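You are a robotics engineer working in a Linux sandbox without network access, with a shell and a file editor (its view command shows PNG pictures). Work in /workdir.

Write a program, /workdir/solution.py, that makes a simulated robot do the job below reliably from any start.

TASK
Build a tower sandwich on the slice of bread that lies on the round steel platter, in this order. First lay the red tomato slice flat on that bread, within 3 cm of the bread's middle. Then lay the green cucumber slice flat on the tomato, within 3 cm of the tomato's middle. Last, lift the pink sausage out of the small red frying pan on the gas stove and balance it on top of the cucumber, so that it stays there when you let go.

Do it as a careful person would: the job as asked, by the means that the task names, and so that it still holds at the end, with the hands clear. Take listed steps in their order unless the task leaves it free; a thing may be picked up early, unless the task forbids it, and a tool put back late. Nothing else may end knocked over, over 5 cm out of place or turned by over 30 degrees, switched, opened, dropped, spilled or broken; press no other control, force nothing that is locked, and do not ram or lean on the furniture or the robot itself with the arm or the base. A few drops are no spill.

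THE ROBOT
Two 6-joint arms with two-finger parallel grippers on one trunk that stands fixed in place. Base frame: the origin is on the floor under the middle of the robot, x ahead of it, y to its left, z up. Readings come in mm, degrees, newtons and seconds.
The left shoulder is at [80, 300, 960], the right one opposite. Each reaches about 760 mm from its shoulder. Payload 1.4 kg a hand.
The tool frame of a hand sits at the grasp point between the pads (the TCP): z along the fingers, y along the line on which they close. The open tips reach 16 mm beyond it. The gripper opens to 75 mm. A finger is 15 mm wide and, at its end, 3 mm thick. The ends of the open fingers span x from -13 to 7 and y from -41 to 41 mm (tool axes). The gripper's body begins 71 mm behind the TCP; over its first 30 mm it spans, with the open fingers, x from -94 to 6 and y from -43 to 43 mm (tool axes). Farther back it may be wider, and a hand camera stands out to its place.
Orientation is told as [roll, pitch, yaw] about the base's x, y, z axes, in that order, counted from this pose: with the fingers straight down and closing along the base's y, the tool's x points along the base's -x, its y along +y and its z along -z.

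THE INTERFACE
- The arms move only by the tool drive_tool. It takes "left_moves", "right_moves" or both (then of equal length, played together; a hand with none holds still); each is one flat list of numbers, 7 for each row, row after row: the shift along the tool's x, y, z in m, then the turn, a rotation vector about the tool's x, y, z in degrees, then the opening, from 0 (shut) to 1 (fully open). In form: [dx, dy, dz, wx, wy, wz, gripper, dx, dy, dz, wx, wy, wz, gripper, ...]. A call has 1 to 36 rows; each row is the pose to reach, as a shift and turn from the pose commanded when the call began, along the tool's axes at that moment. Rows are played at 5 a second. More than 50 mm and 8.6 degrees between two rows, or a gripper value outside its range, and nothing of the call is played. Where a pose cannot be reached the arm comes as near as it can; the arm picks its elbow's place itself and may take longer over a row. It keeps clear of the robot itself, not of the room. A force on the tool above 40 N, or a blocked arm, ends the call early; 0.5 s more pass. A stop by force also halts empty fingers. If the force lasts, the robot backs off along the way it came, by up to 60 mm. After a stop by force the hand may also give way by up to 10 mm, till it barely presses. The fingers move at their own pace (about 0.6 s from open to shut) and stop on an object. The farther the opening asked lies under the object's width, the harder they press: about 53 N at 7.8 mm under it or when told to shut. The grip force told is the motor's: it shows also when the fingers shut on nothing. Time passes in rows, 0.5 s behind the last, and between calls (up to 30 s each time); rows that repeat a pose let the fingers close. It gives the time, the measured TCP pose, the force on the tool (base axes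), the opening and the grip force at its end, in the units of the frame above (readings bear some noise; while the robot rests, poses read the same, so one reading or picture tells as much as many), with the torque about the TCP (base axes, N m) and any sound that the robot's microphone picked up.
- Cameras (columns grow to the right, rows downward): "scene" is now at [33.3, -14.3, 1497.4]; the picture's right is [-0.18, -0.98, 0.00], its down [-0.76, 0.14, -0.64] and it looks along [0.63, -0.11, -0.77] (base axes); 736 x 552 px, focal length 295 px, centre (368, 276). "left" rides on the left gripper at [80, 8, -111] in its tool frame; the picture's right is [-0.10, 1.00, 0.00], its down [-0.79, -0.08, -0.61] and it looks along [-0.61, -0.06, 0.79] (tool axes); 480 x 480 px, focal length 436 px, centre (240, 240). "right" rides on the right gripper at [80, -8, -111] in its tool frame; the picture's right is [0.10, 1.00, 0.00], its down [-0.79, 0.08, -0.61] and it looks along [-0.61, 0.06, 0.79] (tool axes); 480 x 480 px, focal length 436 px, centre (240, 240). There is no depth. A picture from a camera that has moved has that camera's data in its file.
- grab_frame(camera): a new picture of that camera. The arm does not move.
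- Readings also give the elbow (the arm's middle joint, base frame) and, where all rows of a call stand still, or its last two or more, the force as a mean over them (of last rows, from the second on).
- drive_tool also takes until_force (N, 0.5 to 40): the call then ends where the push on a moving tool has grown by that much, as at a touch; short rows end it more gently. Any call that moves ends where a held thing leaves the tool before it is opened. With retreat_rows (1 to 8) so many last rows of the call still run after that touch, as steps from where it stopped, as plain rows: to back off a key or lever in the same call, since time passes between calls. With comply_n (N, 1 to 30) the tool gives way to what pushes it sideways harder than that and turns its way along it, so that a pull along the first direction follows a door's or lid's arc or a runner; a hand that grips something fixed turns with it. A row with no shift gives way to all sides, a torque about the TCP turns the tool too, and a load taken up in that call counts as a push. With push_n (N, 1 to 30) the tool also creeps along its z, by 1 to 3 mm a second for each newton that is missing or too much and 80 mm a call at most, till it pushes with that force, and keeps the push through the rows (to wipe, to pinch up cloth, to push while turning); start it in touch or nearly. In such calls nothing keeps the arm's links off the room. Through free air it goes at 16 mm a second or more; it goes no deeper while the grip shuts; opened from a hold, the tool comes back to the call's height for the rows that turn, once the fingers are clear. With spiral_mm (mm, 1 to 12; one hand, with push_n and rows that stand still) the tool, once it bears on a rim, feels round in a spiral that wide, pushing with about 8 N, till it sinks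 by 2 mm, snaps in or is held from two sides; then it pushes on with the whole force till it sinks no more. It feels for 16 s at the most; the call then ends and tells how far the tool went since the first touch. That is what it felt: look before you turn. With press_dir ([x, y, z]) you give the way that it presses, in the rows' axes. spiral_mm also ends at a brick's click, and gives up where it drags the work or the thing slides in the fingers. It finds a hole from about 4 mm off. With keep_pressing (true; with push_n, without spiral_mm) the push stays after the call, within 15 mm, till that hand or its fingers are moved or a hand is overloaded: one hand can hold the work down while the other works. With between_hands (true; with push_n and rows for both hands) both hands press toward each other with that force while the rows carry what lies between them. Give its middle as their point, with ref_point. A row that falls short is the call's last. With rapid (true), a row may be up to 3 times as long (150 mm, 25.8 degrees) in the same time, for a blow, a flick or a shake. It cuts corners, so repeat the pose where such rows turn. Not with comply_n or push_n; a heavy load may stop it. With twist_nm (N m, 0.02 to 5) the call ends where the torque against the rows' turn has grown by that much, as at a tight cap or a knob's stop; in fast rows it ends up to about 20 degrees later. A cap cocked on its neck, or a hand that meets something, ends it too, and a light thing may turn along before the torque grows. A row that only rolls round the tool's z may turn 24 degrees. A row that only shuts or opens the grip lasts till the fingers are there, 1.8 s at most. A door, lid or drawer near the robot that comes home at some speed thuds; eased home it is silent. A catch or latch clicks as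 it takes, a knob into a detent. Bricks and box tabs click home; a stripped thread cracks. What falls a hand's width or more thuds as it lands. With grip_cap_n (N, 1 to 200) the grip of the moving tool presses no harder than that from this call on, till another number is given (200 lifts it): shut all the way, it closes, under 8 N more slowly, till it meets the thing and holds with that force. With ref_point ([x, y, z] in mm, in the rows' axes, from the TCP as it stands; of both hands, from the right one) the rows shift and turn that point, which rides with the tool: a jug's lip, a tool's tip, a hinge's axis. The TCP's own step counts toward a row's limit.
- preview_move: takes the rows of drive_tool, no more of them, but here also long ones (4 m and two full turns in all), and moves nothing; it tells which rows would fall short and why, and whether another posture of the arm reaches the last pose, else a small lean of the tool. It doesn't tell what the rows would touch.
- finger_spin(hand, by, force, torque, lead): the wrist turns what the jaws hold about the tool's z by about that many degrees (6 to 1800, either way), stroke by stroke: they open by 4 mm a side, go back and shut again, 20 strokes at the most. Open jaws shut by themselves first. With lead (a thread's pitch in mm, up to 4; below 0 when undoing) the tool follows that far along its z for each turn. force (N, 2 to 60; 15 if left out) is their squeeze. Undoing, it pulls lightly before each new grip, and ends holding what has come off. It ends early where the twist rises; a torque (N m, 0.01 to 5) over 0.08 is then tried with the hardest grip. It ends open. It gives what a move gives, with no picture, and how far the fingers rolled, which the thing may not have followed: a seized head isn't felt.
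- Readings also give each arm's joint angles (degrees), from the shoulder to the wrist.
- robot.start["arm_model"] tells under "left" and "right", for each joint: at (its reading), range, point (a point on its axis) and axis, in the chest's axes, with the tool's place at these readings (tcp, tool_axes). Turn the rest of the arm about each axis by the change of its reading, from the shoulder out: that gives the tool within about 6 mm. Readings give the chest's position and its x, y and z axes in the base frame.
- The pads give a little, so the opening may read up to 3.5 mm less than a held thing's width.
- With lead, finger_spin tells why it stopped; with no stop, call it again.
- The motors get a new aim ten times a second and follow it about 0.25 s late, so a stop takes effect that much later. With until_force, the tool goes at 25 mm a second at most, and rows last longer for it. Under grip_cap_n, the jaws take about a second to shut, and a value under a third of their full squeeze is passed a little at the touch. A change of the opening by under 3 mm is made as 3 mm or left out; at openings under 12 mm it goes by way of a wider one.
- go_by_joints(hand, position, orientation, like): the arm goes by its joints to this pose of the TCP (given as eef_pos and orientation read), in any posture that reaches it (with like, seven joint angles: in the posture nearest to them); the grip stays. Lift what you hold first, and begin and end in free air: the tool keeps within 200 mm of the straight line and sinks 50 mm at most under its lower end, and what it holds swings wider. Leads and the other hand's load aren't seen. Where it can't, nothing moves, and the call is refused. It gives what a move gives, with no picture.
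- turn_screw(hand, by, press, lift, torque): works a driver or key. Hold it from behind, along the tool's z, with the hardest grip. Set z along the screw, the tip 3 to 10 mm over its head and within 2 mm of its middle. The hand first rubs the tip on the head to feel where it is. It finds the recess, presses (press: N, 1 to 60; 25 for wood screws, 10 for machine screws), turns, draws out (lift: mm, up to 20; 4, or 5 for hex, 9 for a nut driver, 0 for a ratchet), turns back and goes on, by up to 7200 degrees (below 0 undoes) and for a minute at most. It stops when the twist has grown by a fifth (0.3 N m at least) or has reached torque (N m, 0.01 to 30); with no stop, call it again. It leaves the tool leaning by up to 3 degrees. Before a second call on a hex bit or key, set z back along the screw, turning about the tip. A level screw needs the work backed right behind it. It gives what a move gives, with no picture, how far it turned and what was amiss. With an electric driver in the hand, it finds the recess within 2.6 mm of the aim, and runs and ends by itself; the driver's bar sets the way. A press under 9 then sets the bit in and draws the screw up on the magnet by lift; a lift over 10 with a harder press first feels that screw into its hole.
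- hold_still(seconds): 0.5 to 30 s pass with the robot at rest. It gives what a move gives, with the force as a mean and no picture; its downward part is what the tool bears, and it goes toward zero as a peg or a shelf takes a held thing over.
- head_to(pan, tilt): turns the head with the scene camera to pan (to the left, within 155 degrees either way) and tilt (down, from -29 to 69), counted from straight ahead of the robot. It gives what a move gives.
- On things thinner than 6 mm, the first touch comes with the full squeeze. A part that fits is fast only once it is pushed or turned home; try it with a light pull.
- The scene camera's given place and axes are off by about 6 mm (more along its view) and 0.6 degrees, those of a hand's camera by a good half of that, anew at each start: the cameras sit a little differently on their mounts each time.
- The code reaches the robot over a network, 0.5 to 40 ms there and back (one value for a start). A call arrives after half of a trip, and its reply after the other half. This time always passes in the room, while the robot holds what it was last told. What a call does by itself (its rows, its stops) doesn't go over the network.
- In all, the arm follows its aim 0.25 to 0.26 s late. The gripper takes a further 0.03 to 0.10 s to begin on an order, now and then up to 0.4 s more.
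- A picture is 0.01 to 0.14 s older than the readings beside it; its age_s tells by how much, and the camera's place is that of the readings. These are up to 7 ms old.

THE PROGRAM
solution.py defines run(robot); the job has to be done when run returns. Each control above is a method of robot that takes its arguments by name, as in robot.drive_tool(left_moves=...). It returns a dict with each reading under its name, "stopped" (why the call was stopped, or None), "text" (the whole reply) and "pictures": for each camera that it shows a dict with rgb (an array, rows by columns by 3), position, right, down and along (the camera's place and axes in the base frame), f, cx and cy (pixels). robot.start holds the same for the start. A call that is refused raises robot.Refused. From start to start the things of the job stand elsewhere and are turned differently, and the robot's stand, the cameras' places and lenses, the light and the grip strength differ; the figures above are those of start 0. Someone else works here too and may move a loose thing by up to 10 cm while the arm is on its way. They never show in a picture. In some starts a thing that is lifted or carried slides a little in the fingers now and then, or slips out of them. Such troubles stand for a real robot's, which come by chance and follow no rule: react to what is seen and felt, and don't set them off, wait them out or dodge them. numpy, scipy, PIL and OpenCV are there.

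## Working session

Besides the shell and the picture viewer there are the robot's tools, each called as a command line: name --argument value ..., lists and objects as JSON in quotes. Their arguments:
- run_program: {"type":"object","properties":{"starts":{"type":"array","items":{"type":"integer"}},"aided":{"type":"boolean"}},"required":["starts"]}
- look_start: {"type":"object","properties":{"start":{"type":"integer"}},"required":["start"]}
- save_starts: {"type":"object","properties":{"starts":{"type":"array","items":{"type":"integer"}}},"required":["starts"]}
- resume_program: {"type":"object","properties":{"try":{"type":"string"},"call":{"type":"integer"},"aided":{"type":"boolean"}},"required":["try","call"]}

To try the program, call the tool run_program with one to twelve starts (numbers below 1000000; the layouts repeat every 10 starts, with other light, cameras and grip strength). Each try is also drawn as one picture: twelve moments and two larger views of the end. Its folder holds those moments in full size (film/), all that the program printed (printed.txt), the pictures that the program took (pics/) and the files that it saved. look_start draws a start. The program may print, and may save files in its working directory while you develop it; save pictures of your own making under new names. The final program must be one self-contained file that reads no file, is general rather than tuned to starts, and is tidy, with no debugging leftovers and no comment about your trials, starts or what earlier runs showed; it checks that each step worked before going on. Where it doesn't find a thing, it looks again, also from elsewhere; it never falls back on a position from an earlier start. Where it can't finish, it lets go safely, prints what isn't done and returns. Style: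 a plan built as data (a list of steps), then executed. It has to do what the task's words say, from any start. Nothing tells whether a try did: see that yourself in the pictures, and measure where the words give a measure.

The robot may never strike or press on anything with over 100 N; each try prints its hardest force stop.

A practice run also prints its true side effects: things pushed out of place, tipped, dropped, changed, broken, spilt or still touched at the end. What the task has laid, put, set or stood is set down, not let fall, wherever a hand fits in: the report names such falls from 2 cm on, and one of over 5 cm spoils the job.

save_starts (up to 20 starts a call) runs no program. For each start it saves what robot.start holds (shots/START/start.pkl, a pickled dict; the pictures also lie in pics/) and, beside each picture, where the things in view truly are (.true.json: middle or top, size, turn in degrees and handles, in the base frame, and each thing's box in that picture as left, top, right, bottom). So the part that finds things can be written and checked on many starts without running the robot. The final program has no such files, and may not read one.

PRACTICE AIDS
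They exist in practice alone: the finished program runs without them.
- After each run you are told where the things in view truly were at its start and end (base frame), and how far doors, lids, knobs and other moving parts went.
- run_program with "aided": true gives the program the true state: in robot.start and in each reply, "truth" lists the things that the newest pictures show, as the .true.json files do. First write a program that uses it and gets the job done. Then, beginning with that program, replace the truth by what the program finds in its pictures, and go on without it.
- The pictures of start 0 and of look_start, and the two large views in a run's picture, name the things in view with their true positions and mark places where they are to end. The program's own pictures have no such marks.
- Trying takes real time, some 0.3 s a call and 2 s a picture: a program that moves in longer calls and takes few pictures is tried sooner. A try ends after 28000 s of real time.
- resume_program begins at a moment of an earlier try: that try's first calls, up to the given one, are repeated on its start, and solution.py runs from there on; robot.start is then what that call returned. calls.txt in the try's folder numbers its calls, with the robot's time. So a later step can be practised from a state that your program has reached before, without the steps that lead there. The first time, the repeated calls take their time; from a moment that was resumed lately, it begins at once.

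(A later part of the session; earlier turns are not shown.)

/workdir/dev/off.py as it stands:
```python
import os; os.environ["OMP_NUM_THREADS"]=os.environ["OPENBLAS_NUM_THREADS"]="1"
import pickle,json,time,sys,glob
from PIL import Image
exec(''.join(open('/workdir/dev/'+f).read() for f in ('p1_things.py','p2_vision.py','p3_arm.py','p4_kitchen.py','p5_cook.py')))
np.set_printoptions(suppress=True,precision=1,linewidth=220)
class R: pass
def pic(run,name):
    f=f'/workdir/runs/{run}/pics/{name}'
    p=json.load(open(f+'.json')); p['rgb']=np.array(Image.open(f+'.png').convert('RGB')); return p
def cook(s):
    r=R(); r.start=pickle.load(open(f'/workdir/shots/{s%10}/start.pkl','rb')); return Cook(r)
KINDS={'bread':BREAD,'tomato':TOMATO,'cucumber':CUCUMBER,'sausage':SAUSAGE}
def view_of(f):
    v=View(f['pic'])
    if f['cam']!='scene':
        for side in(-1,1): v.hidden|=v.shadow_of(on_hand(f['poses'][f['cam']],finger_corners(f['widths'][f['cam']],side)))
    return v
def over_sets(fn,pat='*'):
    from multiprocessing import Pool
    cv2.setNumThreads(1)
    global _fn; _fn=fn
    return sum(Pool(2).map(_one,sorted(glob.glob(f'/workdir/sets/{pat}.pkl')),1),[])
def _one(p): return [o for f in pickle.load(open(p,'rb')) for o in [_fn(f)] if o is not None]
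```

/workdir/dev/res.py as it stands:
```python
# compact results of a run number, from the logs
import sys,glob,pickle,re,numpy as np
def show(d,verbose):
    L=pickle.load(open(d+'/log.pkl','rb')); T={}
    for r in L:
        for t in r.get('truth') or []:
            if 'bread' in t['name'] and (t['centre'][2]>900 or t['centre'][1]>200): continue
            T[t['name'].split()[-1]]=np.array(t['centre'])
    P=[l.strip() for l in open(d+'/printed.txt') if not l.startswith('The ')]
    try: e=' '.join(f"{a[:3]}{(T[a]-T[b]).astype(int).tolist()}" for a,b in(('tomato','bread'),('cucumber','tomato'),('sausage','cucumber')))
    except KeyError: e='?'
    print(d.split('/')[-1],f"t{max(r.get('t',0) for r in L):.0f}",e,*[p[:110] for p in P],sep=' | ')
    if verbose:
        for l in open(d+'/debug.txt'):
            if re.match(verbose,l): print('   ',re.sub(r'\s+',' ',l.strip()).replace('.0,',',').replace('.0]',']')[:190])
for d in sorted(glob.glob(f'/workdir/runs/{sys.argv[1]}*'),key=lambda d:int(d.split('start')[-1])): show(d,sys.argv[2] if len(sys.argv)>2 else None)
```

run_program --starts '[431,441,451,438,448,430,434,435,432,436,437,439]' --aided true

```text
start 431: the program ran to its end; ended at 231 s after 164 calls; force stops 0; side effects: none; picture: runs/043_start431/film.png
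truly, at the start (base frame, mm): slice of tomato middle [452.0, -552.0, 804.0], turned 112.0 degrees; slice of bread middle [468.0, -27.0, 824.0]; slice of cucumber middle [420.0, -220.0, 817.0], turned 180.0 degrees; sausage middle [738.0, -348.0, 903.0]; steel platter middle [468.0, -25.0, 825.0], turned 180.0 degrees; chopping board middle [463.0, -88.0, 807.0], turned 180.0 degrees; right press dial middle [611.0, -115.0, 864.0], turned to 0.0 degrees (shut 0.0, open 240.0); drip tray middle [629.0, 46.0, 915.0], turned 180.0 degrees; red frying pan middle [651.0, -320.0, 920.0], turned 174.0 degrees; stove knob middle [604.0, -575.0, 846.0], turned to 0.0 degrees (shut 0.0, open 150.0); drink jug middle [452.0, -680.0, 883.0], turned 180.0 degrees
truly, at the end (base frame, mm): slice of tomato middle [469.0, -24.0, 834.0], turned -135.0 degrees; slice of bread middle [468.0, -27.0, 824.0]; slice of cucumber middle [471.0, -22.0, 841.0], turned 172.0 degrees; sausage middle [467.0, -18.0, 855.0]; jug lid middle [452.0, -680.0, 980.0], turned 180.0 degrees; drink jug middle [452.0, -680.0, 883.0], turned 180.0 degrees
truly, parts that move: right press dial turns from 0 (shut) to 240 (open) degrees: 0 at the start, 0 to 0 on the way, 0 at the end; stove knob turns from 0 (shut) to 150 (open) degrees: 0 at the start, 0 to 0 on the way, 0 at the end; left press dial turns from 0 (shut) to 240 (open) degrees: 0 at the start, 0 to 0 on the way, 0 at the end; left press lid turns from 0 (shut) to 42 (open) degrees: 17.5 at the start, 17.5 to 17.5 on the way, 17.5 at the end; cartridge lever slides from 0 (shut) to 30 (open) mm: 30 at the start, 30 to 30 on the way, 30 at the end; griddle dial turns from 0 (shut) to 240 (open) degrees: 0 at the start, 0 to 0 on the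 way, 0 at the end; cartridge cover turns from 0 (shut) to 92 (open) degrees: -0 at the start, -0 to -0 on the way, -0 at the end; right press lid turns from 0 (shut) to 42 (open) degrees: 20.5 at the start, 20.5 to 20.5 on the way, 20.5 at the end
The tomato slice lies on the bread.
The cucumber slice lies on the tomato slice.
The sausage lies on the cucumber slice.

start 441: the program ran to its end; ended at 222 s after 161 calls; force stops 0; side effects: none; picture: runs/043_start441/film.png
truly, at the start (base frame, mm): slice of tomato middle [452.0, -552.0, 804.0], turned 112.0 degrees; slice of bread middle [468.0, -27.0, 824.0]; slice of cucumber middle [420.0, -220.0, 817.0], turned 180.0 degrees; sausage middle [738.0, -348.0, 903.0]; steel platter middle [468.0, -25.0, 825.0], turned 180.0 degrees; chopping board middle [463.0, -88.0, 807.0], turned 180.0 degrees; right press dial middle [611.0, -115.0, 864.0], turned to 0.0 degrees (shut 0.0, open 240.0); drip tray middle [629.0, 46.0, 915.0], turned 180.0 degrees; left press dial middle [611.0, 150.0, 864.0], turned to 0.0 degrees (shut 0.0, open 240.0); red frying pan middle [651.0, -320.0, 920.0], turned 174.0 degrees; cartridge lever middle [605.0, -507.0, 828.0], slid to 30.0 (shut 0.0, open 30.0)
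truly, at the end (base frame, mm): slice of tomato middle [472.0, -27.0, 834.0], turned -133.0 degrees; slice of bread middle [468.0, -27.0, 824.0]; slice of cucumber middle [474.0, -26.0, 841.0], turned 170.0 degrees; sausage middle [475.0, -29.0, 855.0]; jug lid middle [452.0, -680.0, 980.0], turned 180.0 degrees; drink jug middle [452.0, -680.0, 883.0], turned 180.0 degrees
truly, parts that move: right press dial turns from 0 (shut) to 240 (open) degrees: 0 at the start, 0 to 0 on the way, 0 at the end; left press dial turns from 0 (shut) to 240 (open) degrees: 0 at the start, 0 to 0 on the way, 0 at the end; cartridge lever slides from 0 (shut) to 30 (open) mm: 30 at the start, 30 to 30 on the way, 30 at the end; left press lid turns from 0 (shut) to 42 (open) degrees: 17.5 at the start, 17.5 to 17.5 on the way, 17.5 at the end; stove knob turns from 0 (shut) to 150 (open) degrees: 0 at the start, 0 to 0 on the way, 0 at the end; griddle dial turns from 0 (shut) to 240 (open) degrees: 0 at the start, 0 to 0 on the way, 0 at the end; cartridge cover turns from 0 (shut) to 92 (open) degrees: -0 at the start, -0 to -0 on the way, -0 at the end; right press lid turns from 0 (shut) to 42 (open) degrees: 20.5 at the start, 20.5 to 20.5 on the way, 20.5 at the end
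The tomato slice lies on the bread.
The cucumber slice lies on the tomato slice.
The sausage lies on the cucumber slice.

start 451: the program ran to its end; ended at 243 s after 166 calls; force stops 0; side effects: none; picture: runs/043_start451/film.png
truly, at the start (base frame, mm): slice of tomato middle [452.0, -552.0, 804.0], turned 112.0 degrees; slice of bread middle [468.0, -27.0, 824.0]; slice of cucumber middle [420.0, -220.0, 817.0], turned 180.0 degrees; sausage middle [738.0, -348.0, 903.0]; chopping board middle [463.0, -88.0, 807.0], turned 180.0 degrees; steel platter middle [468.0, -25.0, 825.0], turned 180.0 degrees; left press dial middle [611.0, 150.0, 864.0], turned to 0.0 degrees (shut 0.0, open 240.0); right press dial middle [611.0, -115.0, 864.0], turned to 0.0 degrees (shut 0.0, open 240.0); drip tray middle [629.0, 46.0, 915.0], turned 180.0 degrees; red frying pan middle [651.0, -320.0, 920.0], turned 174.0 degrees
truly, at the end (base frame, mm): slice of tomato middle [469.0, -27.0, 834.0], turned -134.0 degrees; slice of bread middle [468.0, -27.0, 824.0]; slice of cucumber middle [467.0, -29.0, 841.0], turned 165.0 degrees; sausage middle [470.0, -28.0, 854.0]; jug lid middle [452.0, -680.0, 980.0], turned 180.0 degrees; drink jug middle [452.0, -680.0, 883.0], turned 180.0 degrees
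truly, parts that move: left press dial turns from 0 (shut) to 240 (open) degrees: 0 at the start, 0 to 0 on the way, 0 at the end; right press dial turns from 0 (shut) to 240 (open) degrees: 0 at the start, 0 to 0 on the way, 0 at the end; left press lid turns from 0 (shut) to 42 (open) degrees: 17.5 at the start, 17.5 to 17.5 on the way, 17.5 at the end; cartridge lever slides from 0 (shut) to 30 (open) mm: 30 at the start, 30 to 30 on the way, 30 at the end; stove knob turns from 0 (shut) to 150 (open) degrees: 0 at the start, 0 to 0 on the way, 0 at the end; griddle dial turns from 0 (shut) to 240 (open) degrees: 0 at the start, 0 to 0 on the way, 0 at the end; cartridge cover turns from 0 (shut) to 92 (open) degrees: -0 at the start, -0 to -0 on the way, -0 at the end; right press lid turns from 0 (shut) to 42 (open) degrees: 20.5 at the start, 20.5 to 20.5 on the way, 20.5 at the end
The tomato slice lies on the bread.
The cucumber slice lies on the tomato slice.
The sausage lies on the cucumber slice.

start 438: the program ran to its end; ended at 230 s after 156 calls; force stops 0; side effects: none; picture: runs/043_start438/film.png
truly, at the start (base frame, mm): slice of tomato middle [224.0, -364.0, 804.0], turned 73.0 degrees; slice of bread middle [318.0, 23.0, 824.0]; slice of cucumber middle [270.0, -170.0, 817.0], turned 180.0 degrees; sausage middle [588.0, -298.0, 903.0]; steel platter middle [318.0, 25.0, 825.0], turned 180.0 degrees; chopping board middle [313.0, -38.0, 807.0], turned 180.0 degrees; drip tray middle [479.0, 96.0, 915.0], turned 180.0 degrees; red frying pan middle [501.0, -270.0, 920.0], turned 174.0 degrees; right press dial middle [461.0, -65.0, 864.0], turned to 0.0 degrees (shut 0.0, open 240.0); left press dial middle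 [461.0, 200.0, 864.0], turned to 0.0 degrees (shut 0.0, open 240.0); gas stove middle [601.0, -379.0, 844.0], turned 180.0 degrees; stove knob middle [454.0, -525.0, 846.0], turned to 0.0 degrees (shut 0.0, open 150.0); right press lid middle [670.0, -28.0, 1058.0], turned to 20.5 degrees (shut 0.0, open 42.0); cartridge cover middle [600.0, -521.0, 883.0], turned to -0.0 degrees (shut 0.0, open 92.0); left press lid middle [667.0, 216.0, 1051.0], turned to 17.5 degrees (shut 0.0, open 42.0)
truly, at the end (base frame, mm): slice of tomato middle [318.0, 22.0, 834.0], turned 127.0 degrees; slice of bread middle [318.0, 23.0, 824.0]; slice of cucumber middle [318.0, 22.0, 841.0], turned 158.0 degrees; sausage middle [316.0, 18.0, 854.0]; jug lid middle [302.0, -630.0, 980.0], turned 180.0 degrees; drink jug middle [302.0, -630.0, 883.0], turned 180.0 degrees; griddle dial middle [403.0, -745.0, 925.0], turned to 0.0 degrees (shut 0.0, open 240.0); stove knob middle [454.0, -525.0, 846.0], turned to 0.0 degrees (shut 0.0, open 150.0); steel dish middle [307.0, -805.0, 825.0], turned -160.0 degrees; steel dish middle [308.0, -805.0, 816.0], turned 180.0 degrees; cartridge lever middle [455.0, -457.0, 828.0], slid to 30.0 (shut 0.0, open 30.0); slice of bread middle [512.0, 587.0, 810.0]; milk pan middle [435.0, -710.0, 1077.0], turned -176.0 degrees; right counter drawer middle [354.0, 697.0, 676.0], slid to 0.0 (shut 0.0, open 380.0)
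truly, parts that move: right press dial turns from 0 (shut) to 240 (open) degrees: 0 at the start, 0 to 0 on the way, 0 at the end; left press dial turns from 0 (shut) to 240 (open) degrees: 0 at the start, 0 to 0 on the way, 0 at the end; stove knob turns from 0 (shut) to 150 (open) degrees: 0 at the start, 0 to 0 on the way, 0 at the end; right press lid turns from 0 (shut) to 42 (open) degrees: 20.5 at the start, 20.5 to 20.5 on the way, 20.5 at the end; cartridge cover turns from 0 (shut) to 92 (open) degrees: -0 at the start, -0 to -0 on the way, -0 at the end; left press lid turns from 0 (shut) to 42 (open) degrees: 17.5 at the start, 17.5 to 17.5 on the way, 17.5 at the end; right counter drawer slides from 0 (shut) to 380 (open) mm: 0 at the start, 0 to 0 on the way, 0 at the end; griddle dial turns from 0 (shut) to 240 (open) degrees: 0 at the start, 0 to 0 on the way, 0 at the end
The tomato slice lies on the bread.
The cucumber slice lies on the tomato slice.
The sausage lies on the cucumber slice.

start 448: the program ran to its end; ended at 219 s after 158 calls; force stops 0; side effects: none; picture: runs/043_start448/film.png
truly, at the start (base frame, mm): slice of tomato middle [224.0, -364.0, 804.0], turned 73.0 degrees; slice of bread middle [318.0, 23.0, 824.0]; slice of cucumber middle [270.0, -170.0, 817.0], turned 180.0 degrees; sausage middle [588.0, -298.0, 903.0]; steel platter middle [318.0, 25.0, 825.0], turned 180.0 degrees; chopping board middle [313.0, -38.0, 807.0], turned 180.0 degrees; drip tray middle [479.0, 96.0, 915.0], turned 180.0 degrees; red frying pan middle [501.0, -270.0, 920.0], turned 174.0 degrees; right press dial middle [461.0, -65.0, 864.0], turned to 0.0 degrees (shut 0.0, open 240.0); left press dial middle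 [461.0, 200.0, 864.0], turned to 0.0 degrees (shut 0.0, open 240.0); cartridge lever middle [455.0, -457.0, 828.0], slid to 30.0 (shut 0.0, open 30.0); stove knob middle [454.0, -525.0, 846.0], turned to 0.0 degrees (shut 0.0, open 150.0); gas stove middle [601.0, -379.0, 844.0], turned 180.0 degrees; drink jug middle [302.0, -630.0, 883.0], turned 180.0 degrees; cartridge cover middle [600.0, -521.0, 883.0], turned to -0.0 degrees (shut 0.0, open 92.0); right press lid middle [670.0, -28.0, 1058.0], turned to 20.5 degrees (shut 0.0, open 42.0)
truly, at the end (base frame, mm): slice of tomato middle [319.0, 21.0, 834.0], turned 126.0 degrees; slice of bread middle [318.0, 23.0, 824.0]; slice of cucumber middle [321.0, 24.0, 841.0], turned 156.0 degrees; sausage middle [319.0, 21.0, 855.0]; jug lid middle [302.0, -630.0, 980.0], turned 180.0 degrees; drink jug middle [302.0, -630.0, 883.0], turned 180.0 degrees; griddle dial middle [403.0, -745.0, 925.0], turned to 0.0 degrees (shut 0.0, open 240.0); stove knob middle [454.0, -525.0, 846.0], turned to 0.0 degrees (shut 0.0, open 150.0); steel dish middle [307.0, -805.0, 825.0], turned -160.0 degrees; steel dish middle [308.0, -805.0, 816.0], turned 180.0 degrees; cartridge lever middle [455.0, -457.0, 828.0], slid to 30.0 (shut 0.0, open 30.0); slice of bread middle [512.0, 587.0, 810.0]; milk pan middle [435.0, -710.0, 1077.0], turned -176.0 degrees; right counter drawer middle [354.0, 697.0, 676.0], slid to 0.0 (shut 0.0, open 380.0)
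truly, parts that move: right press dial turns from 0 (shut) to 240 (open) degrees: 0 at the start, 0 to 0 on the way, 0 at the end; left press dial turns from 0 (shut) to 240 (open) degrees: 0 at the start, 0 to 0 on the way, 0 at the end; cartridge lever slides from 0 (shut) to 30 (open) mm: 30 at the start, 30 to 30 on the way, 30 at the end; stove knob turns from 0 (shut) to 150 (open) degrees: 0 at the start, 0 to 0 on the way, 0 at the end; cartridge cover turns from 0 (shut) to 92 (open) degrees: -0 at the start, -0 to -0 on the way, -0 at the end; right press lid turns from 0 (shut) to 42 (open) degrees: 20.5 at the start, 20.5 to 20.5 on the way, 20.5 at the end; right counter drawer slides from 0 (shut) to 380 (open) mm: 0 at the start, 0 to 0 on the way, 0 at the end; griddle dial turns from 0 (shut) to 240 (open) degrees: 0 at the start, 0 to 0 on the way, 0 at the end
The tomato slice lies on the bread.
The cucumber slice lies on the tomato slice.
The sausage lies on the cucumber slice.

start 430: the program ran to its end; ended at 223 s after 156 calls; force stops 0; side effects: none; picture: runs/043_start430/film.png
truly, at the start (base frame, mm): slice of tomato middle [410.0, -439.0, 804.0], turned 165.0 degrees; slice of bread middle [468.0, -27.0, 824.0]; slice of cucumber middle [420.0, -220.0, 817.0], turned 180.0 degrees; sausage middle [738.0, -348.0, 903.0]; jug lid middle [452.0, -680.0, 980.0], turned 180.0 degrees; drink jug middle [452.0, -680.0, 883.0], turned 180.0 degrees; left press dial middle [611.0, 150.0, 864.0], turned to 0.0 degrees (shut 0.0, open 240.0); steel platter middle [468.0, -25.0, 825.0], turned 180.0 degrees; drip tray middle [629.0, 46.0, 915.0], turned 180.0 degrees; stove knob middle [604.0, -575.0, 846.0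], turned to 0.0 degrees (shut 0.0, open 150.0); cartridge lever middle [605.0, -507.0, 828.0], slid to 30.0 (shut 0.0, open 30.0)
truly, at the end (base frame, mm): slice of tomato middle [465.0, -26.0, 834.0], turned -131.0 degrees; slice of bread middle [468.0, -27.0, 824.0]; slice of cucumber middle [457.0, -28.0, 841.0], turned 174.0 degrees; sausage middle [457.0, -22.0, 855.0]; jug lid middle [452.0, -680.0, 980.0], turned 180.0 degrees; drink jug middle [452.0, -680.0, 883.0], turned 180.0 degrees
truly, parts that move: left press dial turns from 0 (shut) to 240 (open) degrees: 0 at the start, 0 to 0 on the way, 0 at the end; stove knob turns from 0 (shut) to 150 (open) degrees: 0 at the start, 0 to 0 on the way, 0 at the end; cartridge lever slides from 0 (shut) to 30 (open) mm: 30 at the start, 30 to 30 on the way, 30 at the end; right press dial turns from 0 (shut) to 240 (open) degrees: 0 at the start, 0 to 0 on the way, 0 at the end; left press lid turns from 0 (shut) to 42 (open) degrees: 17.5 at the start, 17.5 to 17.5 on the way, 17.5 at the end; right press lid turns from 0 (shut) to 42 (open) degrees: 20.5 at the start, 20.5 to 20.5 on the way, 20.5 at the end; cartridge cover turns from 0 (shut) to 92 (open) degrees: -0 at the start, -0 to -0 on the way, -0 at the end
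The tomato slice lies on the bread.
The cucumber slice lies on the tomato slice.
The sausage lies on the cucumber slice.

start 434: the program ran to its end; ended at 225 s after 155 calls; force stops 0; side effects: none; picture: runs/043_start434/film.png
truly, at the start (base frame, mm): slice of tomato middle [491.0, -456.0, 804.0], turned -46.0 degrees; slice of bread middle [468.0, 23.0, 824.0]; slice of cucumber middle [420.0, -170.0, 817.0], turned 180.0 degrees; sausage middle [738.0, -298.0, 903.0]; jug lid middle [452.0, -630.0, 980.0], turned 180.0 degrees; steel platter middle [468.0, 25.0, 825.0], turned 180.0 degrees; drink jug middle [452.0, -630.0, 883.0], turned 180.0 degrees; chopping board middle [463.0, -38.0, 807.0], turned 180.0 degrees; drip tray middle [629.0, 96.0, 915.0], turned 180.0 degrees; right press dial middle [611.0, -65.0, 864.0], turned to 0.0 degrees (shut 0.0, open 240.0); stove knob middle [604.0, -525.0, 846.0], turned to 0.0 degrees (shut 0.0, open 150.0); griddle dial middle [553.0, -745.0, 925.0], turned to 0.0 degrees (shut 0.0, open 240.0); cartridge lever middle [605.0, -457.0, 828.0], slid to 30.0 (shut 0.0, open 30.0); steel dish middle [458.0, -805.0, 816.0], turned 180.0 degrees; milk pan middle [585.0, -710.0, 1077.0], turned -176.0 degrees
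truly, at the end (base frame, mm): slice of tomato middle [467.0, 23.0, 834.0], turned 3.0 degrees; slice of bread middle [468.0, 23.0, 824.0]; slice of cucumber middle [461.0, 17.0, 841.0], turned -99.0 degrees; sausage middle [460.0, 14.0, 855.0]; jug lid middle [452.0, -630.0, 980.0], turned 180.0 degrees; drink jug middle [452.0, -630.0, 883.0], turned 180.0 degrees
truly, parts that move: right press dial turns from 0 (shut) to 240 (open) degrees: 0 at the start, 0 to 0 on the way, 0 at the end; stove knob turns from 0 (shut) to 150 (open) degrees: 0 at the start, 0 to 0 on the way, 0 at the end; griddle dial turns from 0 (shut) to 240 (open) degrees: 0 at the start, 0 to 0 on the way, 0 at the end; cartridge lever slides from 0 (shut) to 30 (open) mm: 30 at the start, 30 to 30 on the way, 30 at the end; left press dial turns from 0 (shut) to 240 (open) degrees: 0 at the start, 0 to 0 on the way, 0 at the end; left press lid turns from 0 (shut) to 42 (open) degrees: 17.5 at the start, 17.5 to 17.5 on the way, 17.5 at the end; cartridge cover turns from 0 (shut) to 92 (open) degrees: -0 at the start, -0 to -0 on the way, -0 at the end; right press lid turns from 0 (shut) to 42 (open) degrees: 20.5 at the start, 20.5 to 20.5 on the way, 20.5 at the end
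The tomato slice lies on the bread.
The cucumber slice lies on the tomato slice.
The sausage lies on the cucumber slice.

start 435: the program ran to its end; ended at 214 s after 150 calls; force stops 0; side effects: none; picture: runs/043_start435/film.png
truly, at the start (base frame, mm): slice of tomato middle [412.0, -505.0, 804.0], turned -79.0 degrees; slice of bread middle [468.0, -27.0, 824.0]; slice of cucumber middle [420.0, -220.0, 817.0], turned 180.0 degrees; sausage middle [738.0, -348.0, 903.0]; steel platter middle [468.0, -25.0, 825.0], turned 180.0 degrees; jug lid middle [452.0, -680.0, 980.0], turned 180.0 degrees; chopping board middle [463.0, -88.0, 807.0], turned 180.0 degrees; drink jug middle [452.0, -680.0, 883.0], turned 180.0 degrees; drip tray middle [629.0, 46.0, 915.0], turned 180.0 degrees; left press dial middle [611.0, 150.0, 864.0], turned to 0.0 degrees (shut 0.0, open 240.0); right press dial middle [611.0, -115.0, 864.0], turned to 0.0 degrees (shut 0.0, open 240.0); stove knob middle [604.0, -575.0, 846.0], turned to 0.0 degrees (shut 0.0, open 150.0); cartridge lever middle [605.0, -507.0, 828.0], slid to 30.0 (shut 0.0, open 30.0)
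truly, at the end (base frame, mm): slice of tomato middle [469.0, -27.0, 834.0], turned -23.0 degrees; slice of bread middle [468.0, -27.0, 824.0]; slice of cucumber middle [468.0, -28.0, 841.0], turned -178.0 degrees; sausage middle [466.0, -28.0, 854.0]; jug lid middle [452.0, -680.0, 980.0], turned 180.0 degrees; drink jug middle [452.0, -680.0, 883.0], turned 180.0 degrees
truly, parts that move: left press dial turns from 0 (shut) to 240 (open) degrees: 0 at the start, 0 to 0 on the way, 0 at the end; right press dial turns from 0 (shut) to 240 (open) degrees: 0 at the start, 0 to 0 on the way, 0 at the end; stove knob turns from 0 (shut) to 150 (open) degrees: 0 at the start, 0 to 0 on the way, 0 at the end; cartridge lever slides from 0 (shut) to 30 (open) mm: 30 at the start, 30 to 30 on the way, 30 at the end; left press lid turns from 0 (shut) to 42 (open) degrees: 17.5 at the start, 17.5 to 17.5 on the way, 17.5 at the end; griddle dial turns from 0 (shut) to 240 (open) degrees: 0 at the start, 0 to 0 on the way, 0 at the end; right press lid turns from 0 (shut) to 42 (open) degrees: 20.5 at the start, 20.5 to 20.5 on the way, 20.5 at the end; cartridge cover turns from 0 (shut) to 92 (open) degrees: -0 at the start, -0 to -0 on the way, -0 at the end
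The tomato slice lies on the bread.
The cucumber slice lies on the tomato slice.
The sausage lies on the cucumber slice.

start 432: the program ran to its end; ended at 220 s after 161 calls; force stops 0; side effects: none; picture: runs/043_start432/film.png
truly, at the start (base frame, mm): slice of tomato middle [363.0, -488.0, 804.0], turned 42.0 degrees; slice of bread middle [368.0, -27.0, 824.0]; slice of cucumber middle [320.0, -220.0, 817.0], turned 180.0 degrees; sausage middle [638.0, -348.0, 903.0]; jug lid middle [352.0, -680.0, 980.0], turned 180.0 degrees; drink jug middle [352.0, -680.0, 883.0], turned 180.0 degrees; left press dial middle [511.0, 150.0, 864.0], turned to 0.0 degrees (shut 0.0, open 240.0); stove knob middle [504.0, -575.0, 846.0], turned to 0.0 degrees (shut 0.0, open 150.0); drip tray middle [529.0, 46.0, 915.0], turned 180.0 degrees; cartridge lever middle [505.0, -507.0, 828.0], slid to 30.0 (shut 0.0, open 30.0); slice of bread middle [618.0, 113.0, 1004.0]; slice of bread middle [619.0, 114.0, 991.0]; slice of bread middle [619.0, 113.0, 979.0]; slice of bread middle [619.0, 113.0, 966.0]; steel platter middle [368.0, -25.0, 825.0], turned 180.0 degrees; griddle dial middle [453.0, -795.0, 925.0], turned to 0.0 degrees (shut 0.0, open 240.0)
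truly, at the end (base frame, mm): slice of tomato middle [370.0, -25.0, 834.0], turned 117.0 degrees; slice of bread middle [368.0, -27.0, 824.0]; slice of cucumber middle [371.0, -24.0, 841.0], turned 154.0 degrees; sausage middle [368.0, -22.0, 855.0]; jug lid middle [352.0, -680.0, 980.0], turned 180.0 degrees; drink jug middle [352.0, -680.0, 883.0], turned 180.0 degrees; right counter drawer middle [404.0, 647.0, 676.0], slid to 0.0 (shut 0.0, open 380.0)
truly, parts that move: left press dial turns from 0 (shut) to 240 (open) degrees: 0 at the start, 0 to 0 on the way, 0 at the end; stove knob turns from 0 (shut) to 150 (open) degrees: 0 at the start, 0 to 0 on the way, 0 at the end; cartridge lever slides from 0 (shut) to 30 (open) mm: 30 at the start, 30 to 30 on the way, 30 at the end; griddle dial turns from 0 (shut) to 240 (open) degrees: 0 at the start, 0 to 0 on the way, 0 at the end; right counter drawer slides from 0 (shut) to 380 (open) mm: 0 at the start, 0 to 0 on the way, 0 at the end; right press dial turns from 0 (shut) to 240 (open) degrees: 0 at the start, 0 to 0 on the way, 0 at the end; left press lid turns from 0 (shut) to 42 (open) degrees: 17.5 at the start, 17.5 to 17.5 on the way, 17.5 at the end; cartridge cover turns from 0 (shut) to 92 (open) degrees: -0 at the start, -0 to -0 on the way, -0 at the end
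The tomato slice lies on the bread.
The cucumber slice lies on the tomato slice.
The sausage lies on the cucumber slice.

start 436: the program ran to its end; ended at 222 s after 159 calls; force stops 0; side effects: none; picture: runs/043_start436/film.png
truly, at the start (base frame, mm): slice of tomato middle [381.0, -441.0, 804.0], turned -97.0 degrees; slice of bread middle [418.0, 23.0, 824.0]; slice of cucumber middle [370.0, -170.0, 817.0], turned 180.0 degrees; sausage middle [688.0, -298.0, 903.0]; jug lid middle [402.0, -630.0, 980.0], turned 180.0 degrees; steel platter middle [418.0, 25.0, 825.0], turned 180.0 degrees; drink jug middle [402.0, -630.0, 883.0], turned 180.0 degrees; chopping board middle [413.0, -38.0, 807.0], turned 180.0 degrees; drip tray middle [579.0, 96.0, 915.0], turned 180.0 degrees; right press dial middle [561.0, -65.0, 864.0], turned to 0.0 degrees (shut 0.0, open 240.0); left press dial middle [561.0, 200.0, 864.0], turned to 0.0 degrees (shut 0.0, open 240.0); stove knob middle [554.0, -525.0, 846.0], turned to 0.0 degrees (shut 0.0, open 150.0); griddle dial middle [503.0, -745.0, 925.0], turned to 0.0 degrees (shut 0.0, open 240.0); cartridge lever middle [555.0, -457.0, 828.0], slid to 30.0 (shut 0.0, open 30.0); steel dish middle [407.0, -805.0, 825.0], turned -160.0 degrees; milk pan middle [535.0, -710.0, 1077.0], turned -176.0 degrees
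truly, at the end (base frame, mm): slice of tomato middle [418.0, 29.0, 834.0], turned -34.0 degrees; slice of bread middle [418.0, 23.0, 824.0]; slice of cucumber middle [408.0, 25.0, 841.0], turned -171.0 degrees; sausage middle [408.0, 34.0, 855.0]; jug lid middle [402.0, -630.0, 980.0], turned 180.0 degrees; drink jug middle [402.0, -630.0, 883.0], turned 180.0 degrees
truly, parts that move: right press dial turns from 0 (shut) to 240 (open) degrees: 0 at the start, 0 to 0 on the way, 0 at the end; left press dial turns from 0 (shut) to 240 (open) degrees: 0 at the start, 0 to 0 on the way, 0 at the end; stove knob turns from 0 (shut) to 150 (open) degrees: 0 at the start, 0 to 0 on the way, 0 at the end; griddle dial turns from 0 (shut) to 240 (open) degrees: 0 at the start, 0 to 0 on the way, 0 at the end; cartridge lever slides from 0 (shut) to 30 (open) mm: 30 at the start, 30 to 30 on the way, 30 at the end; left press lid turns from 0 (shut) to 42 (open) degrees: 17.5 at the start, 17.5 to 17.5 on the way, 17.5 at the end; cartridge cover turns from 0 (shut) to 92 (open) degrees: -0 at the start, -0 to -0 on the way, -0 at the end; right press lid turns from 0 (shut) to 42 (open) degrees: 20.5 at the start, 20.5 to 20.5 on the way, 20.5 at the end
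The tomato slice lies on the bread.
The cucumber slice lies on the tomato slice.
The sausage lies on the cucumber slice.

start 437: the program ran to its end; ended at 227 s after 160 calls; force stops 0; side effects: none; picture: runs/043_start437/film.png
truly, at the start (base frame, mm): slice of tomato middle [473.0, -439.0, 804.0], turned 19.0 degrees; slice of bread middle [418.0, 23.0, 824.0]; slice of cucumber middle [370.0, -170.0, 817.0], turned 180.0 degrees; sausage middle [688.0, -298.0, 903.0]; jug lid middle [402.0, -630.0, 980.0], turned 180.0 degrees; steel platter middle [418.0, 25.0, 825.0], turned 180.0 degrees; chopping board middle [413.0, -38.0, 807.0], turned 180.0 degrees; drink jug middle [402.0, -630.0, 883.0], turned 180.0 degrees; drip tray middle [579.0, 96.0, 915.0], turned 180.0 degrees; right press dial middle [561.0, -65.0, 864.0], turned to 0.0 degrees (shut 0.0, open 240.0); stove knob middle [554.0, -525.0, 846.0], turned to 0.0 degrees (shut 0.0, open 150.0); cartridge lever middle [555.0, -457.0, 828.0], slid to 30.0 (shut 0.0, open 30.0); griddle dial middle [503.0, -745.0, 925.0], turned to 0.0 degrees (shut 0.0, open 240.0); milk pan middle [535.0, -710.0, 1077.0], turned -176.0 degrees; steel dish middle [407.0, -805.0, 825.0], turned -160.0 degrees; steel dish middle [408.0, -805.0, 816.0], turned 180.0 degrees
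truly, at the end (base frame, mm): slice of tomato middle [419.0, 21.0, 834.0], turned 60.0 degrees; slice of bread middle [418.0, 23.0, 824.0]; slice of cucumber middle [414.0, 16.0, 841.0], turned -168.0 degrees; sausage middle [417.0, 15.0, 854.0]; jug lid middle [402.0, -630.0, 980.0], turned 180.0 degrees; drink jug middle [402.0, -630.0, 883.0], turned 180.0 degrees
truly, parts that move: right press dial turns from 0 (shut) to 240 (open) degrees: 0 at the start, 0 to 0 on the way, 0 at the end; stove knob turns from 0 (shut) to 150 (open) degrees: 0 at the start, 0 to 0 on the way, 0 at the end; cartridge lever slides from 0 (shut) to 30 (open) mm: 30 at the start, 30 to 30 on the way, 30 at the end; griddle dial turns from 0 (shut) to 240 (open) degrees: 0 at the start, 0 to 0 on the way, 0 at the end; left press dial turns from 0 (shut) to 240 (open) degrees: 0 at the start, 0 to 0 on the way, 0 at the end; left press lid turns from 0 (shut) to 42 (open) degrees: 17.5 at the start, 17.5 to 17.5 on the way, 17.5 at the end; cartridge cover turns from 0 (shut) to 92 (open) degrees: -0 at the start, -0 to -0 on the way, -0 at the end; right press lid turns from 0 (shut) to 42 (open) degrees: 20.5 at the start, 20.5 to 20.5 on the way, 20.5 at the end
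The tomato slice lies on the bread.
The cucumber slice lies on the tomato slice.
The sausage lies on the cucumber slice.

start 439: the program ran to its end; ended at 228 s after 163 calls; force stops 0; side effects: none; picture: runs/043_start439/film.png
truly, at the start (base frame, mm): slice of tomato middle [343.0, -414.0, 804.0], turned 128.0 degrees; slice of bread middle [368.0, -27.0, 824.0]; slice of cucumber middle [320.0, -220.0, 817.0], turned 180.0 degrees; sausage middle [638.0, -348.0, 903.0]; steel platter middle [368.0, -25.0, 825.0], turned 180.0 degrees; chopping board middle [363.0, -88.0, 807.0], turned 180.0 degrees; drip tray middle [529.0, 46.0, 915.0], turned 180.0 degrees; left press dial middle [511.0, 150.0, 864.0], turned to 0.0 degrees (shut 0.0, open 240.0); right press dial middle [511.0, -115.0, 864.0], turned to 0.0 degrees (shut 0.0, open 240.0); red frying pan middle [551.0, -320.0, 920.0], turned 174.0 degrees; cartridge lever middle [505.0, -507.0, 828.0], slid to 30.0 (shut 0.0, open 30.0); stove knob middle [504.0, -575.0, 846.0], turned to 0.0 degrees (shut 0.0, open 150.0); gas stove middle [651.0, -429.0, 844.0], turned 180.0 degrees; drink jug middle [352.0, -680.0, 883.0], turned 180.0 degrees
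truly, at the end (base frame, mm): slice of tomato middle [367.0, -26.0, 834.0], turned -169.0 degrees; slice of bread middle [368.0, -27.0, 824.0]; slice of cucumber middle [372.0, -17.0, 841.0], turned 144.0 degrees; sausage middle [366.0, -18.0, 855.0]; jug lid middle [352.0, -680.0, 980.0], turned 180.0 degrees; drink jug middle [352.0, -680.0, 883.0], turned 180.0 degrees
truly, parts that move: left press dial turns from 0 (shut) to 240 (open) degrees: 0 at the start, 0 to 0 on the way, 0 at the end; right press dial turns from 0 (shut) to 240 (open) degrees: 0 at the start, 0 to 0 on the way, 0 at the end; cartridge lever slides from 0 (shut) to 30 (open) mm: 30 at the start, 30 to 30 on the way, 30 at the end; stove knob turns from 0 (shut) to 150 (open) degrees: 0 at the start, 0 to 0 on the way, 0 at the end; right counter drawer slides from 0 (shut) to 380 (open) mm: 0 at the start, 0 to 0 on the way, 0 at the end; cartridge cover turns from 0 (shut) to 92 (open) degrees: -0 at the start, -0 to -0 on the way, -0 at the end; left press lid turns from 0 (shut) to 42 (open) degrees: 17.5 at the start, 17.5 to 17.5 on the way, 17.5 at the end; right press lid turns from 0 (shut) to 42 (open) degrees: 20.5 at the start, 20.5 to 20.5 on the way, 20.5 at the end
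The tomato slice lies on the bread.
The cucumber slice lies on the tomato slice.
The sausage lies on the cucumber slice.
```

```bash
cd /workdir/dev; python res.py 043; python near.py 043 | cut -c1-40; python roll3.py 043 | cut -c1-170; python shifts.py 043; grep -h "GAUGE" ../runs/043*/debug.txt | awk '$3=="above"' | grep -E "gap1[0-9]|gap[0-9] " | sed 's/this.*all//' | sort | cut -c1-80; cat moved.py
```

```text
043_start430 | t223 | tom[-3, 1, 10] cuc[-8, -2, 7] sau[0, 6, 14]
043_start431 | t231 | tom[1, 3, 10] cuc[2, 2, 7] sau[-4, 4, 14]
043_start432 | t220 | tom[2, 2, 10] cuc[1, 1, 7] sau[-3, 2, 14]
043_start434 | t225 | tom[-1, 0, 10] cuc[-6, -6, 7] sau[-1, -3, 14]
043_start435 | t214 | tom[1, 0, 10] cuc[-1, -1, 7] sau[-2, 0, 13]
043_start436 | t222 | tom[0, 6, 10] cuc[-10, -4, 7] sau[0, 9, 14]
043_start437 | t227 | tom[1, -2, 10] cuc[-5, -5, 7] sau[3, -1, 13]
043_start438 | t230 | tom[0, -1, 10] cuc[0, 0, 7] sau[-2, -4, 13]
043_start439 | t228 | tom[-1, 1, 10] cuc[5, 9, 7] sau[-6, -1, 14]
043_start441 | t222 | tom[4, 0, 10] cuc[2, 1, 7] sau[1, -3, 14]
043_start448 | t219 | tom[1, -2, 10] cuc[2, 3, 7] sau[-2, -3, 14]
043_start451 | t243 | tom[1, 0, 10] cuc[-2, -2, 7] sau[3, 1, 13]
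043_start430 101 66 32 [459. -17. 886.  
043_start431 95 58 104 [463. -31. 884.  
043_start432 66 32 104 [368. -25. 890.  
043_start434 86 52 100 [444.  15. 909.  
043_start435 76 44 100 [460. -14. 909.  
043_start436 76 42 101 [407.  28. 895.  
043_start437 78 46 103 [417.  24. 892.  
043_start438 52 20 104 [307.  32. 895.  
043_start439 70 37 107 [362. -22. 891.  
043_start441 58 48 155 [450. -26. 908. -
043_start448 48 15 105 [310.  32. 893.  
043_start451 93 56 162 [444. -48. 903.  
-5 043:451 yaw34 tilt55 lean8 gyaw-37 glean9 w14 F1.6 cuc [ 1.  4. 18.] tom [1. 4.] bre [2. 3.] dy [-2. -2. -4. -5. -5. -5.] dt [ 2.  6.  8. 10. 13. 17.]
-3 043:437 yaw43 tilt55 lean-0 gyaw-38 glean0 w15 F1.9 cuc [-4.  1. 20.] tom [-4.  1.] bre [-4. -2.] dy [-2. -3. -3. -3. -3. -3.] dt [ 2.  7.  9. 10. 13. 18.]
-3 043:439 yaw44 tilt34 lean8 gyaw-40 glean9 w15 F1.1 cuc [ 2.  6. 23.] tom [2. 8.] bre [2. 9.] dy [-3. -3. -3. -3. -3. -3.] dt [ 2.  7.  9. 10. 13. 16.]
-3 043:448 yaw53 tilt25 lean8 gyaw-37 glean8 w14 F1.3 cuc [-2.  2. 22.] tom [-2.  2.] bre [-3.  0.] dy [-2. -2. -3. -3. -3. -3.] dt [ 2.  7.  9. 10. 12. 16.]
-2 043:435 yaw35 tilt62 lean1 gyaw-32 glean1 w15 F1.6 cuc [-1.  3. 16.] tom [-3.  3.] bre [-2.  3.] dy [-1. -2. -2. -2. -2. -2.] dt [ 2.  7.  9. 10. 13. 18.]
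-2 043:441 yaw-16 tilt58 lean8 gyaw-38 glean9 w15 F1.7 cuc [ 0. -1. 17.] tom [2. 1.] bre [6. 2.] dy [-1. -2. -2. -2. -2. -2.] dt [ 2.  7.  9. 10. 13. 18.]
-1 043:430 yaw34 tilt56 lean9 gyaw-36 glean10 w15 F1.5 cuc [-1.  6. 17.] tom [-1.  7.] bre [-3.  9.] dy [-1. -1. -1. -1. -1. -1.] dt [ 2.  7.  9. 10. 14. 18.]
-1 043:434 yaw82 tilt61 lean0 gyaw-30 glean1 w15 F1.8 cuc [-7.  2. 18.] tom [-7.  5.] bre [-7.  6.] dy [-1. -1. -1. -1. -1. -1.] dt [ 2.  7.  9. 10. 13. 18.]
0 043:431 yaw35 tilt58 lean8 gyaw-37 glean9 w14 F1.7 cuc [-1.  6. 19.] tom [2. 6.] bre [4. 8.] dy [0. 0. 0. 0. 0. 0.] dt [ 2.  6.  8. 10. 13. 17.]
1 043:432 yaw42 tilt34 lean9 gyaw-40 glean9 w14 F1.6 cuc [-2.  3. 20.] tom [-0.  3.] bre [3. 3.] dy [1. 1. 1. 1. 1. 1.] dt [ 2.  6.  9. 10. 13. 16.]
1 043:436 yaw44 tilt50 lean8 gyaw-43 glean8 w14 F1.9 cuc [-0.  6. 21.] tom [-1.  9.] bre [ 3. 14.] dy [1. 1. 1. 1. 1. 1.] dt [ 2.  6.  9. 10. 13. 17.]
043:430 148 w15>24 tilt56 cuc[-7, 1, -1] sau-cuc [-1, 6, 17] dz0
043:434 147 w15>25 tilt61 cuc[-7, 2, -1] sau-cuc [-7, 2, 18] dz-0
043:436 151 w14>25 tilt50 cuc[-9, 0, -1] sau-cuc [0, 6, 21] dz-0
043:437 152 w15>25 tilt55 cuc[-7, 0, -1] sau-cuc [-4, 1, 20] dz-0
043:439 155 w15>25 tilt34 cuc[10, 2, -1] sau-cuc [2, 6, 23] dz0
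043:448 150 w14>25 tilt25 cuc[4, 0, -1] sau-cuc [-2, 2, 22] dz-2
043:451 158 w14>25 tilt55 cuc[-4, 0, -1] sau-cuc [1, 4, 18] dz-0
GAUGE cuc above gap11 m0.8/1.0  [ 0.4 -0.5 -1.5]
GAUGE cuc above gap13 m0.8/1.0  [ 1.  -0.9 -1.3]
GAUGE cuc above gap14 m0.8/0.9  [-1.1  1.2 -0.4]
GAUGE cuc above gap15 m0.7/0.8  [ 0.8  0.8 -1.1]
GAUGE cuc above gap15 m0.8/1.0  [1.5 1.1 0.2]
GAUGE cuc above gap16 m0.8/1.0  [-0.3 -0.5 -0.3]
GAUGE cuc above gap17 m0.8/0.9  [ 1.3 -0.9  1.3]
GAUGE cuc above gap17 m0.8/1.0  [0.1 2.4 1.7]
GAUGE cuc above gap17 m0.9/0.9  [-0.9 -0.2  0.9]
GAUGE cuc above gap18 m0.8/1.0  [-0.3  2.1  0.1]
GAUGE cuc above gap19 m0.9/0.8  [-0.1 -0.3  1.4]
GAUGE cuc above gap9 m0.8/0.9  [ 0.4  0.8 -0.2]
GAUGE sau above gap14 m0.7/0.9  [ 2.2  1.7 -0.9]
GAUGE sau above gap14 m0.7/1.0  [ 1.   2.  -2.2]
GAUGE sau above gap14 m0.7/1.0  [-4.9 -0.6 -2. ]
GAUGE sau above gap14 m0.8/1.0  [-1.4 -1.8  0.2]
GAUGE sau above gap15 m0.8/0.9  [ 2.  -1.  -0.6]
GAUGE sau above gap15 m0.8/0.9  [2.2 3.8 0.9]
GAUGE sau above gap16 m0.6/0.9  [-1.7 -2.2 -0. ]
GAUGE sau above gap16 m0.6/0.9  [2.5 3.6 3. ]
GAUGE sau above gap16 m0.7/1.0  [ 2.7  2.2 -0.4]
GAUGE sau above gap18 m0.6/0.9  [ 1.1 -0.7  1.7]
GAUGE sau above gap19 m0.7/0.9  [ 0.3 -0.2  2.8]
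GAUGE sau above gap4 m0.7/1.0  [ 0.4 -0.4 -4.2]
GAUGE sau above gap8 m0.7/0.9  [-0.2 -0.6 -5. ]
GAUGE tom above gap14 m0.7/0.9  [ 0.9  1.4 -0.7]
GAUGE tom above gap14 m0.7/0.9  [-0.1  2.7  2.4]
GAUGE tom above gap15 m0.4/1.0  [ 2.7 -0.7  1.3]
GAUGE tom above gap16 m0.7/0.9  [0.9 0.3 0.9]
GAUGE tom above gap16 m0.7/0.9  [1.9 0.2 1.4]
GAUGE tom above gap16 m0.7/1.0  [-0.  -0.6  1.8]
GAUGE tom above gap16 m0.8/0.9  [2.6 1.8 1.7]
GAUGE tom above gap17 m0.7/0.9  [-0.7  1.2  1.4]
GAUGE tom above gap18 m0.4/0.9  [3.  1.  2.5]
GAUGE tom above gap18 m0.5/0.9  [ 3.5 -0.8  1.9]
GAUGE tom above gap18 m0.7/1.0  [-0.4 -1.4  0.3]
GAUGE tom above gap18 m0.7/1.0  [-1.1 -0.7  1.5]
import sys,pickle,glob,numpy as np
n=0
for d in sorted(sum([glob.glob(f'/workdir/runs/{p}*/log.pkl') for p in sys.argv[1:]],[])):
    L=pickle.load(open(d,'rb')); P={}; near={}; hand=None; n+=1
    for r in L:
        if 'right_eef_pos' in r: hand=np.array(r['right_eef_pos']); t=r['t']
        for k in P: near[k]=min(near.get(k,1e9),np.linalg.norm(P[k]-hand))
        for x in r.get('truth') or []:
            k=x['name']; c=np.array(x.get('centre') or [0,0,0])
            if 'bread' in k and (c[2]>900 or c[1]>200): continue
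            if k in P and np.linalg.norm(c-P[k])>8 and near[k]>60 and np.linalg.norm(c-hand)>60: print(d.split('/')[-2],r.get('n'),f't{t:.0f}',k,P[k],c,'hand',hand.round(),'nearest',round(near[k]))
            P[k]=c; near[k]=np.linalg.norm(c-hand)
print(n,'runs')
```

```bash
cd /workdir/dev; python moved.py 0 2>&1 | cut -c1-200 | tail -30; cat slip2.py
```

```text
043_start451 14 t32 steel dish [ 457. -855.  825.] [ 458. -855.  816.] hand [ 454. -542.  824.] nearest 313
043_start451 15 t32 steel dish [ 458. -855.  816.] [ 457. -855.  825.] hand [ 454. -542.  823.] nearest 313
043_start451 15 t32 steel dish [ 457. -855.  825.] [ 458. -855.  816.] hand [ 454. -542.  823.] nearest 313
043_start451 16 t33 steel dish [ 458. -855.  816.] [ 457. -855.  825.] hand [ 451. -541.  818.] nearest 313
043_start451 16 t33 steel dish [ 457. -855.  825.] [ 458. -855.  816.] hand [ 451. -541.  818.] nearest 314
043_start451 17 t34 steel dish [ 458. -855.  816.] [ 457. -855.  825.] hand [ 452. -541.  816.] nearest 314
043_start451 17 t34 steel dish [ 457. -855.  825.] [ 458. -855.  816.] hand [ 452. -541.  816.] nearest 314
043_start451 18 t34 steel dish [ 458. -855.  816.] [ 457. -855.  825.] hand [ 452. -541.  816.] nearest 314
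043_start451 18 t34 steel dish [ 457. -855.  825.] [ 458. -855.  816.] hand [ 452. -541.  816.] nearest 314
043_start451 19 t35 steel dish [ 458. -855.  816.] [ 457. -855.  825.] hand [ 452. -541.  816.] nearest 314
043_start451 19 t35 steel dish [ 457. -855.  825.] [ 458. -855.  816.] hand [ 452. -541.  816.] nearest 314
043_start451 20 t36 steel dish [ 458. -855.  816.] [ 457. -855.  825.] hand [ 452. -541.  816.] nearest 314
043_start451 20 t36 steel dish [ 457. -855.  825.] [ 458. -855.  816.] hand [ 452. -541.  816.] nearest 314
043_start451 21 t37 steel dish [ 458. -855.  816.] [ 457. -855.  825.] hand [ 451. -541.  816.] nearest 314
043_start451 21 t37 steel dish [ 457. -855.  825.] [ 458. -855.  816.] hand [ 451. -541.  816.] nearest 314
043_start451 22 t37 steel dish [ 458. -855.  816.] [ 457. -855.  825.] hand [ 452. -541.  816.] nearest 314
043_start451 22 t37 steel dish [ 457. -855.  825.] [ 458. -855.  816.] hand [ 452. -541.  816.] nearest 314
043_start451 23 t38 steel dish [ 458. -855.  816.] [ 457. -855.  825.] hand [ 452. -541.  816.] nearest 314
043_start451 23 t38 steel dish [ 457. -855.  825.] [ 458. -855.  816.] hand [ 452. -541.  816.] nearest 314
043_start451 24 t39 steel dish [ 458. -855.  816.] [ 457. -855.  825.] hand [ 451. -542.  816.] nearest 313
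043_start451 24 t39 steel dish [ 457. -855.  825.] [ 458. -855.  816.] hand [ 451. -542.  816.] nearest 313
043_start451 25 t40 steel dish [ 458. -855.  816.] [ 457. -855.  825.] hand [ 451. -542.  816.] nearest 313
043_start451 25 t40 steel dish [ 457. -855.  825.] [ 458. -855.  816.] hand [ 451. -542.  816.] nearest 313
043_start451 26 t42 steel dish [ 458. -855.  816.] [ 457. -855.  825.] hand [ 450. -542.  816.] nearest 313
043_start451 26 t42 steel dish [ 457. -855.  825.] [ 458. -855.  816.] hand [ 450. -542.  816.] nearest 313
043_start451 27 t43 steel dish [ 458. -855.  816.] [ 457. -855.  825.] hand [ 450. -542.  816.] nearest 313
043_start451 27 t43 steel dish [ 457. -855.  825.] [ 458. -855.  816.] hand [ 450. -542.  816.] nearest 313
043_start451 28 t45 steel dish [ 458. -855.  816.] [ 457. -855.  825.] hand [ 443. -531.  845.] nearest 313
043_start451 28 t45 steel dish [ 457. -855.  825.] [ 458. -855.  816.] hand [ 443. -531.  845.] nearest 325
103 runs
import sys,glob,pickle,re,numpy as np
for d in sorted(glob.glob('/workdir/runs/0[12]*')):
    try: L=pickle.load(open(d+'/log.pkl','rb'))[1:]
    except Exception: continue
    D=[r for r in L if r['call']=='drive_tool']
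    for i,r in enumerate(D):
        if r['stopped'] and 'left the tool' in r['stopped']:
            g=lambda r:next((t['centre'] for t in r.get('truth') or [] if 'tomato' in t['name']),None)
            print(d[14:],r['n'],r['stopped'][:20],'|',' '.join(f"t{x['t']:.1f} w{x['right_width']} g{x['right_gripper_force']};" for x in D[i-2:i+2]),r['right_eef_pos'],g(r),g(D[i+1]))
```

```bash
cd /workdir/dev; nproc; (time python t_move.py slices) 2>&1 | tail -40 | cut -c1-160
```

```text
2
0 cuc [64, -64] None the hand has no way to take the cucumber slic
1 tom [0, -90] None the hand has no way to take the tomato slice 
1 tom [64, -64] None the hand has no way to take the tomato slice 
1 cuc [64, -64] None the hand has no way to take the cucumber slic
3 tom [90, 0] None the hand has no way to take the tomato slice 
3 tom [64, 64] None the hand has no way to take the tomato slice 
3 tom [0, 90] None the hand has no way to take the tomato slice 
3 cuc [64, -64] None the hand has no way to take the cucumber slic
4 tom [90, 0] None the hand has no way to take the tomato slice 
4 tom [64, -64] None the arm has no clear way to its goal
4 cuc [64, -64] None the hand has no way to take the cucumber slic
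7 tom [90, 0] None the hand has no way to take the tomato slice 
7 tom [64, 64] None the hand has no way to take the tomato slice 
7 tom [64, -64] None the hand has no way to take the tomato slice 
7 cuc [64, -64] None the hand has no way to take the cucumber slic
8 tom [-64, 64] None the hand has no way to take the tomato slice 
8 tom [-90, 0] None the hand has no way to take the tomato slice 
8 tom [-64, -64] None the hand has no way to take the tomato slice 
8 cuc [64, -64] None the hand has no way to take the cucumber slic
Counter({'ok': 77, 'the hand has no way to take the tomato slice where it lies': 12, 'the hand has no way to take the cucumber slice where it lies': 6, 'the arm

real	2m12.549s
user	4m13.676s
sys	0m5.386s
```

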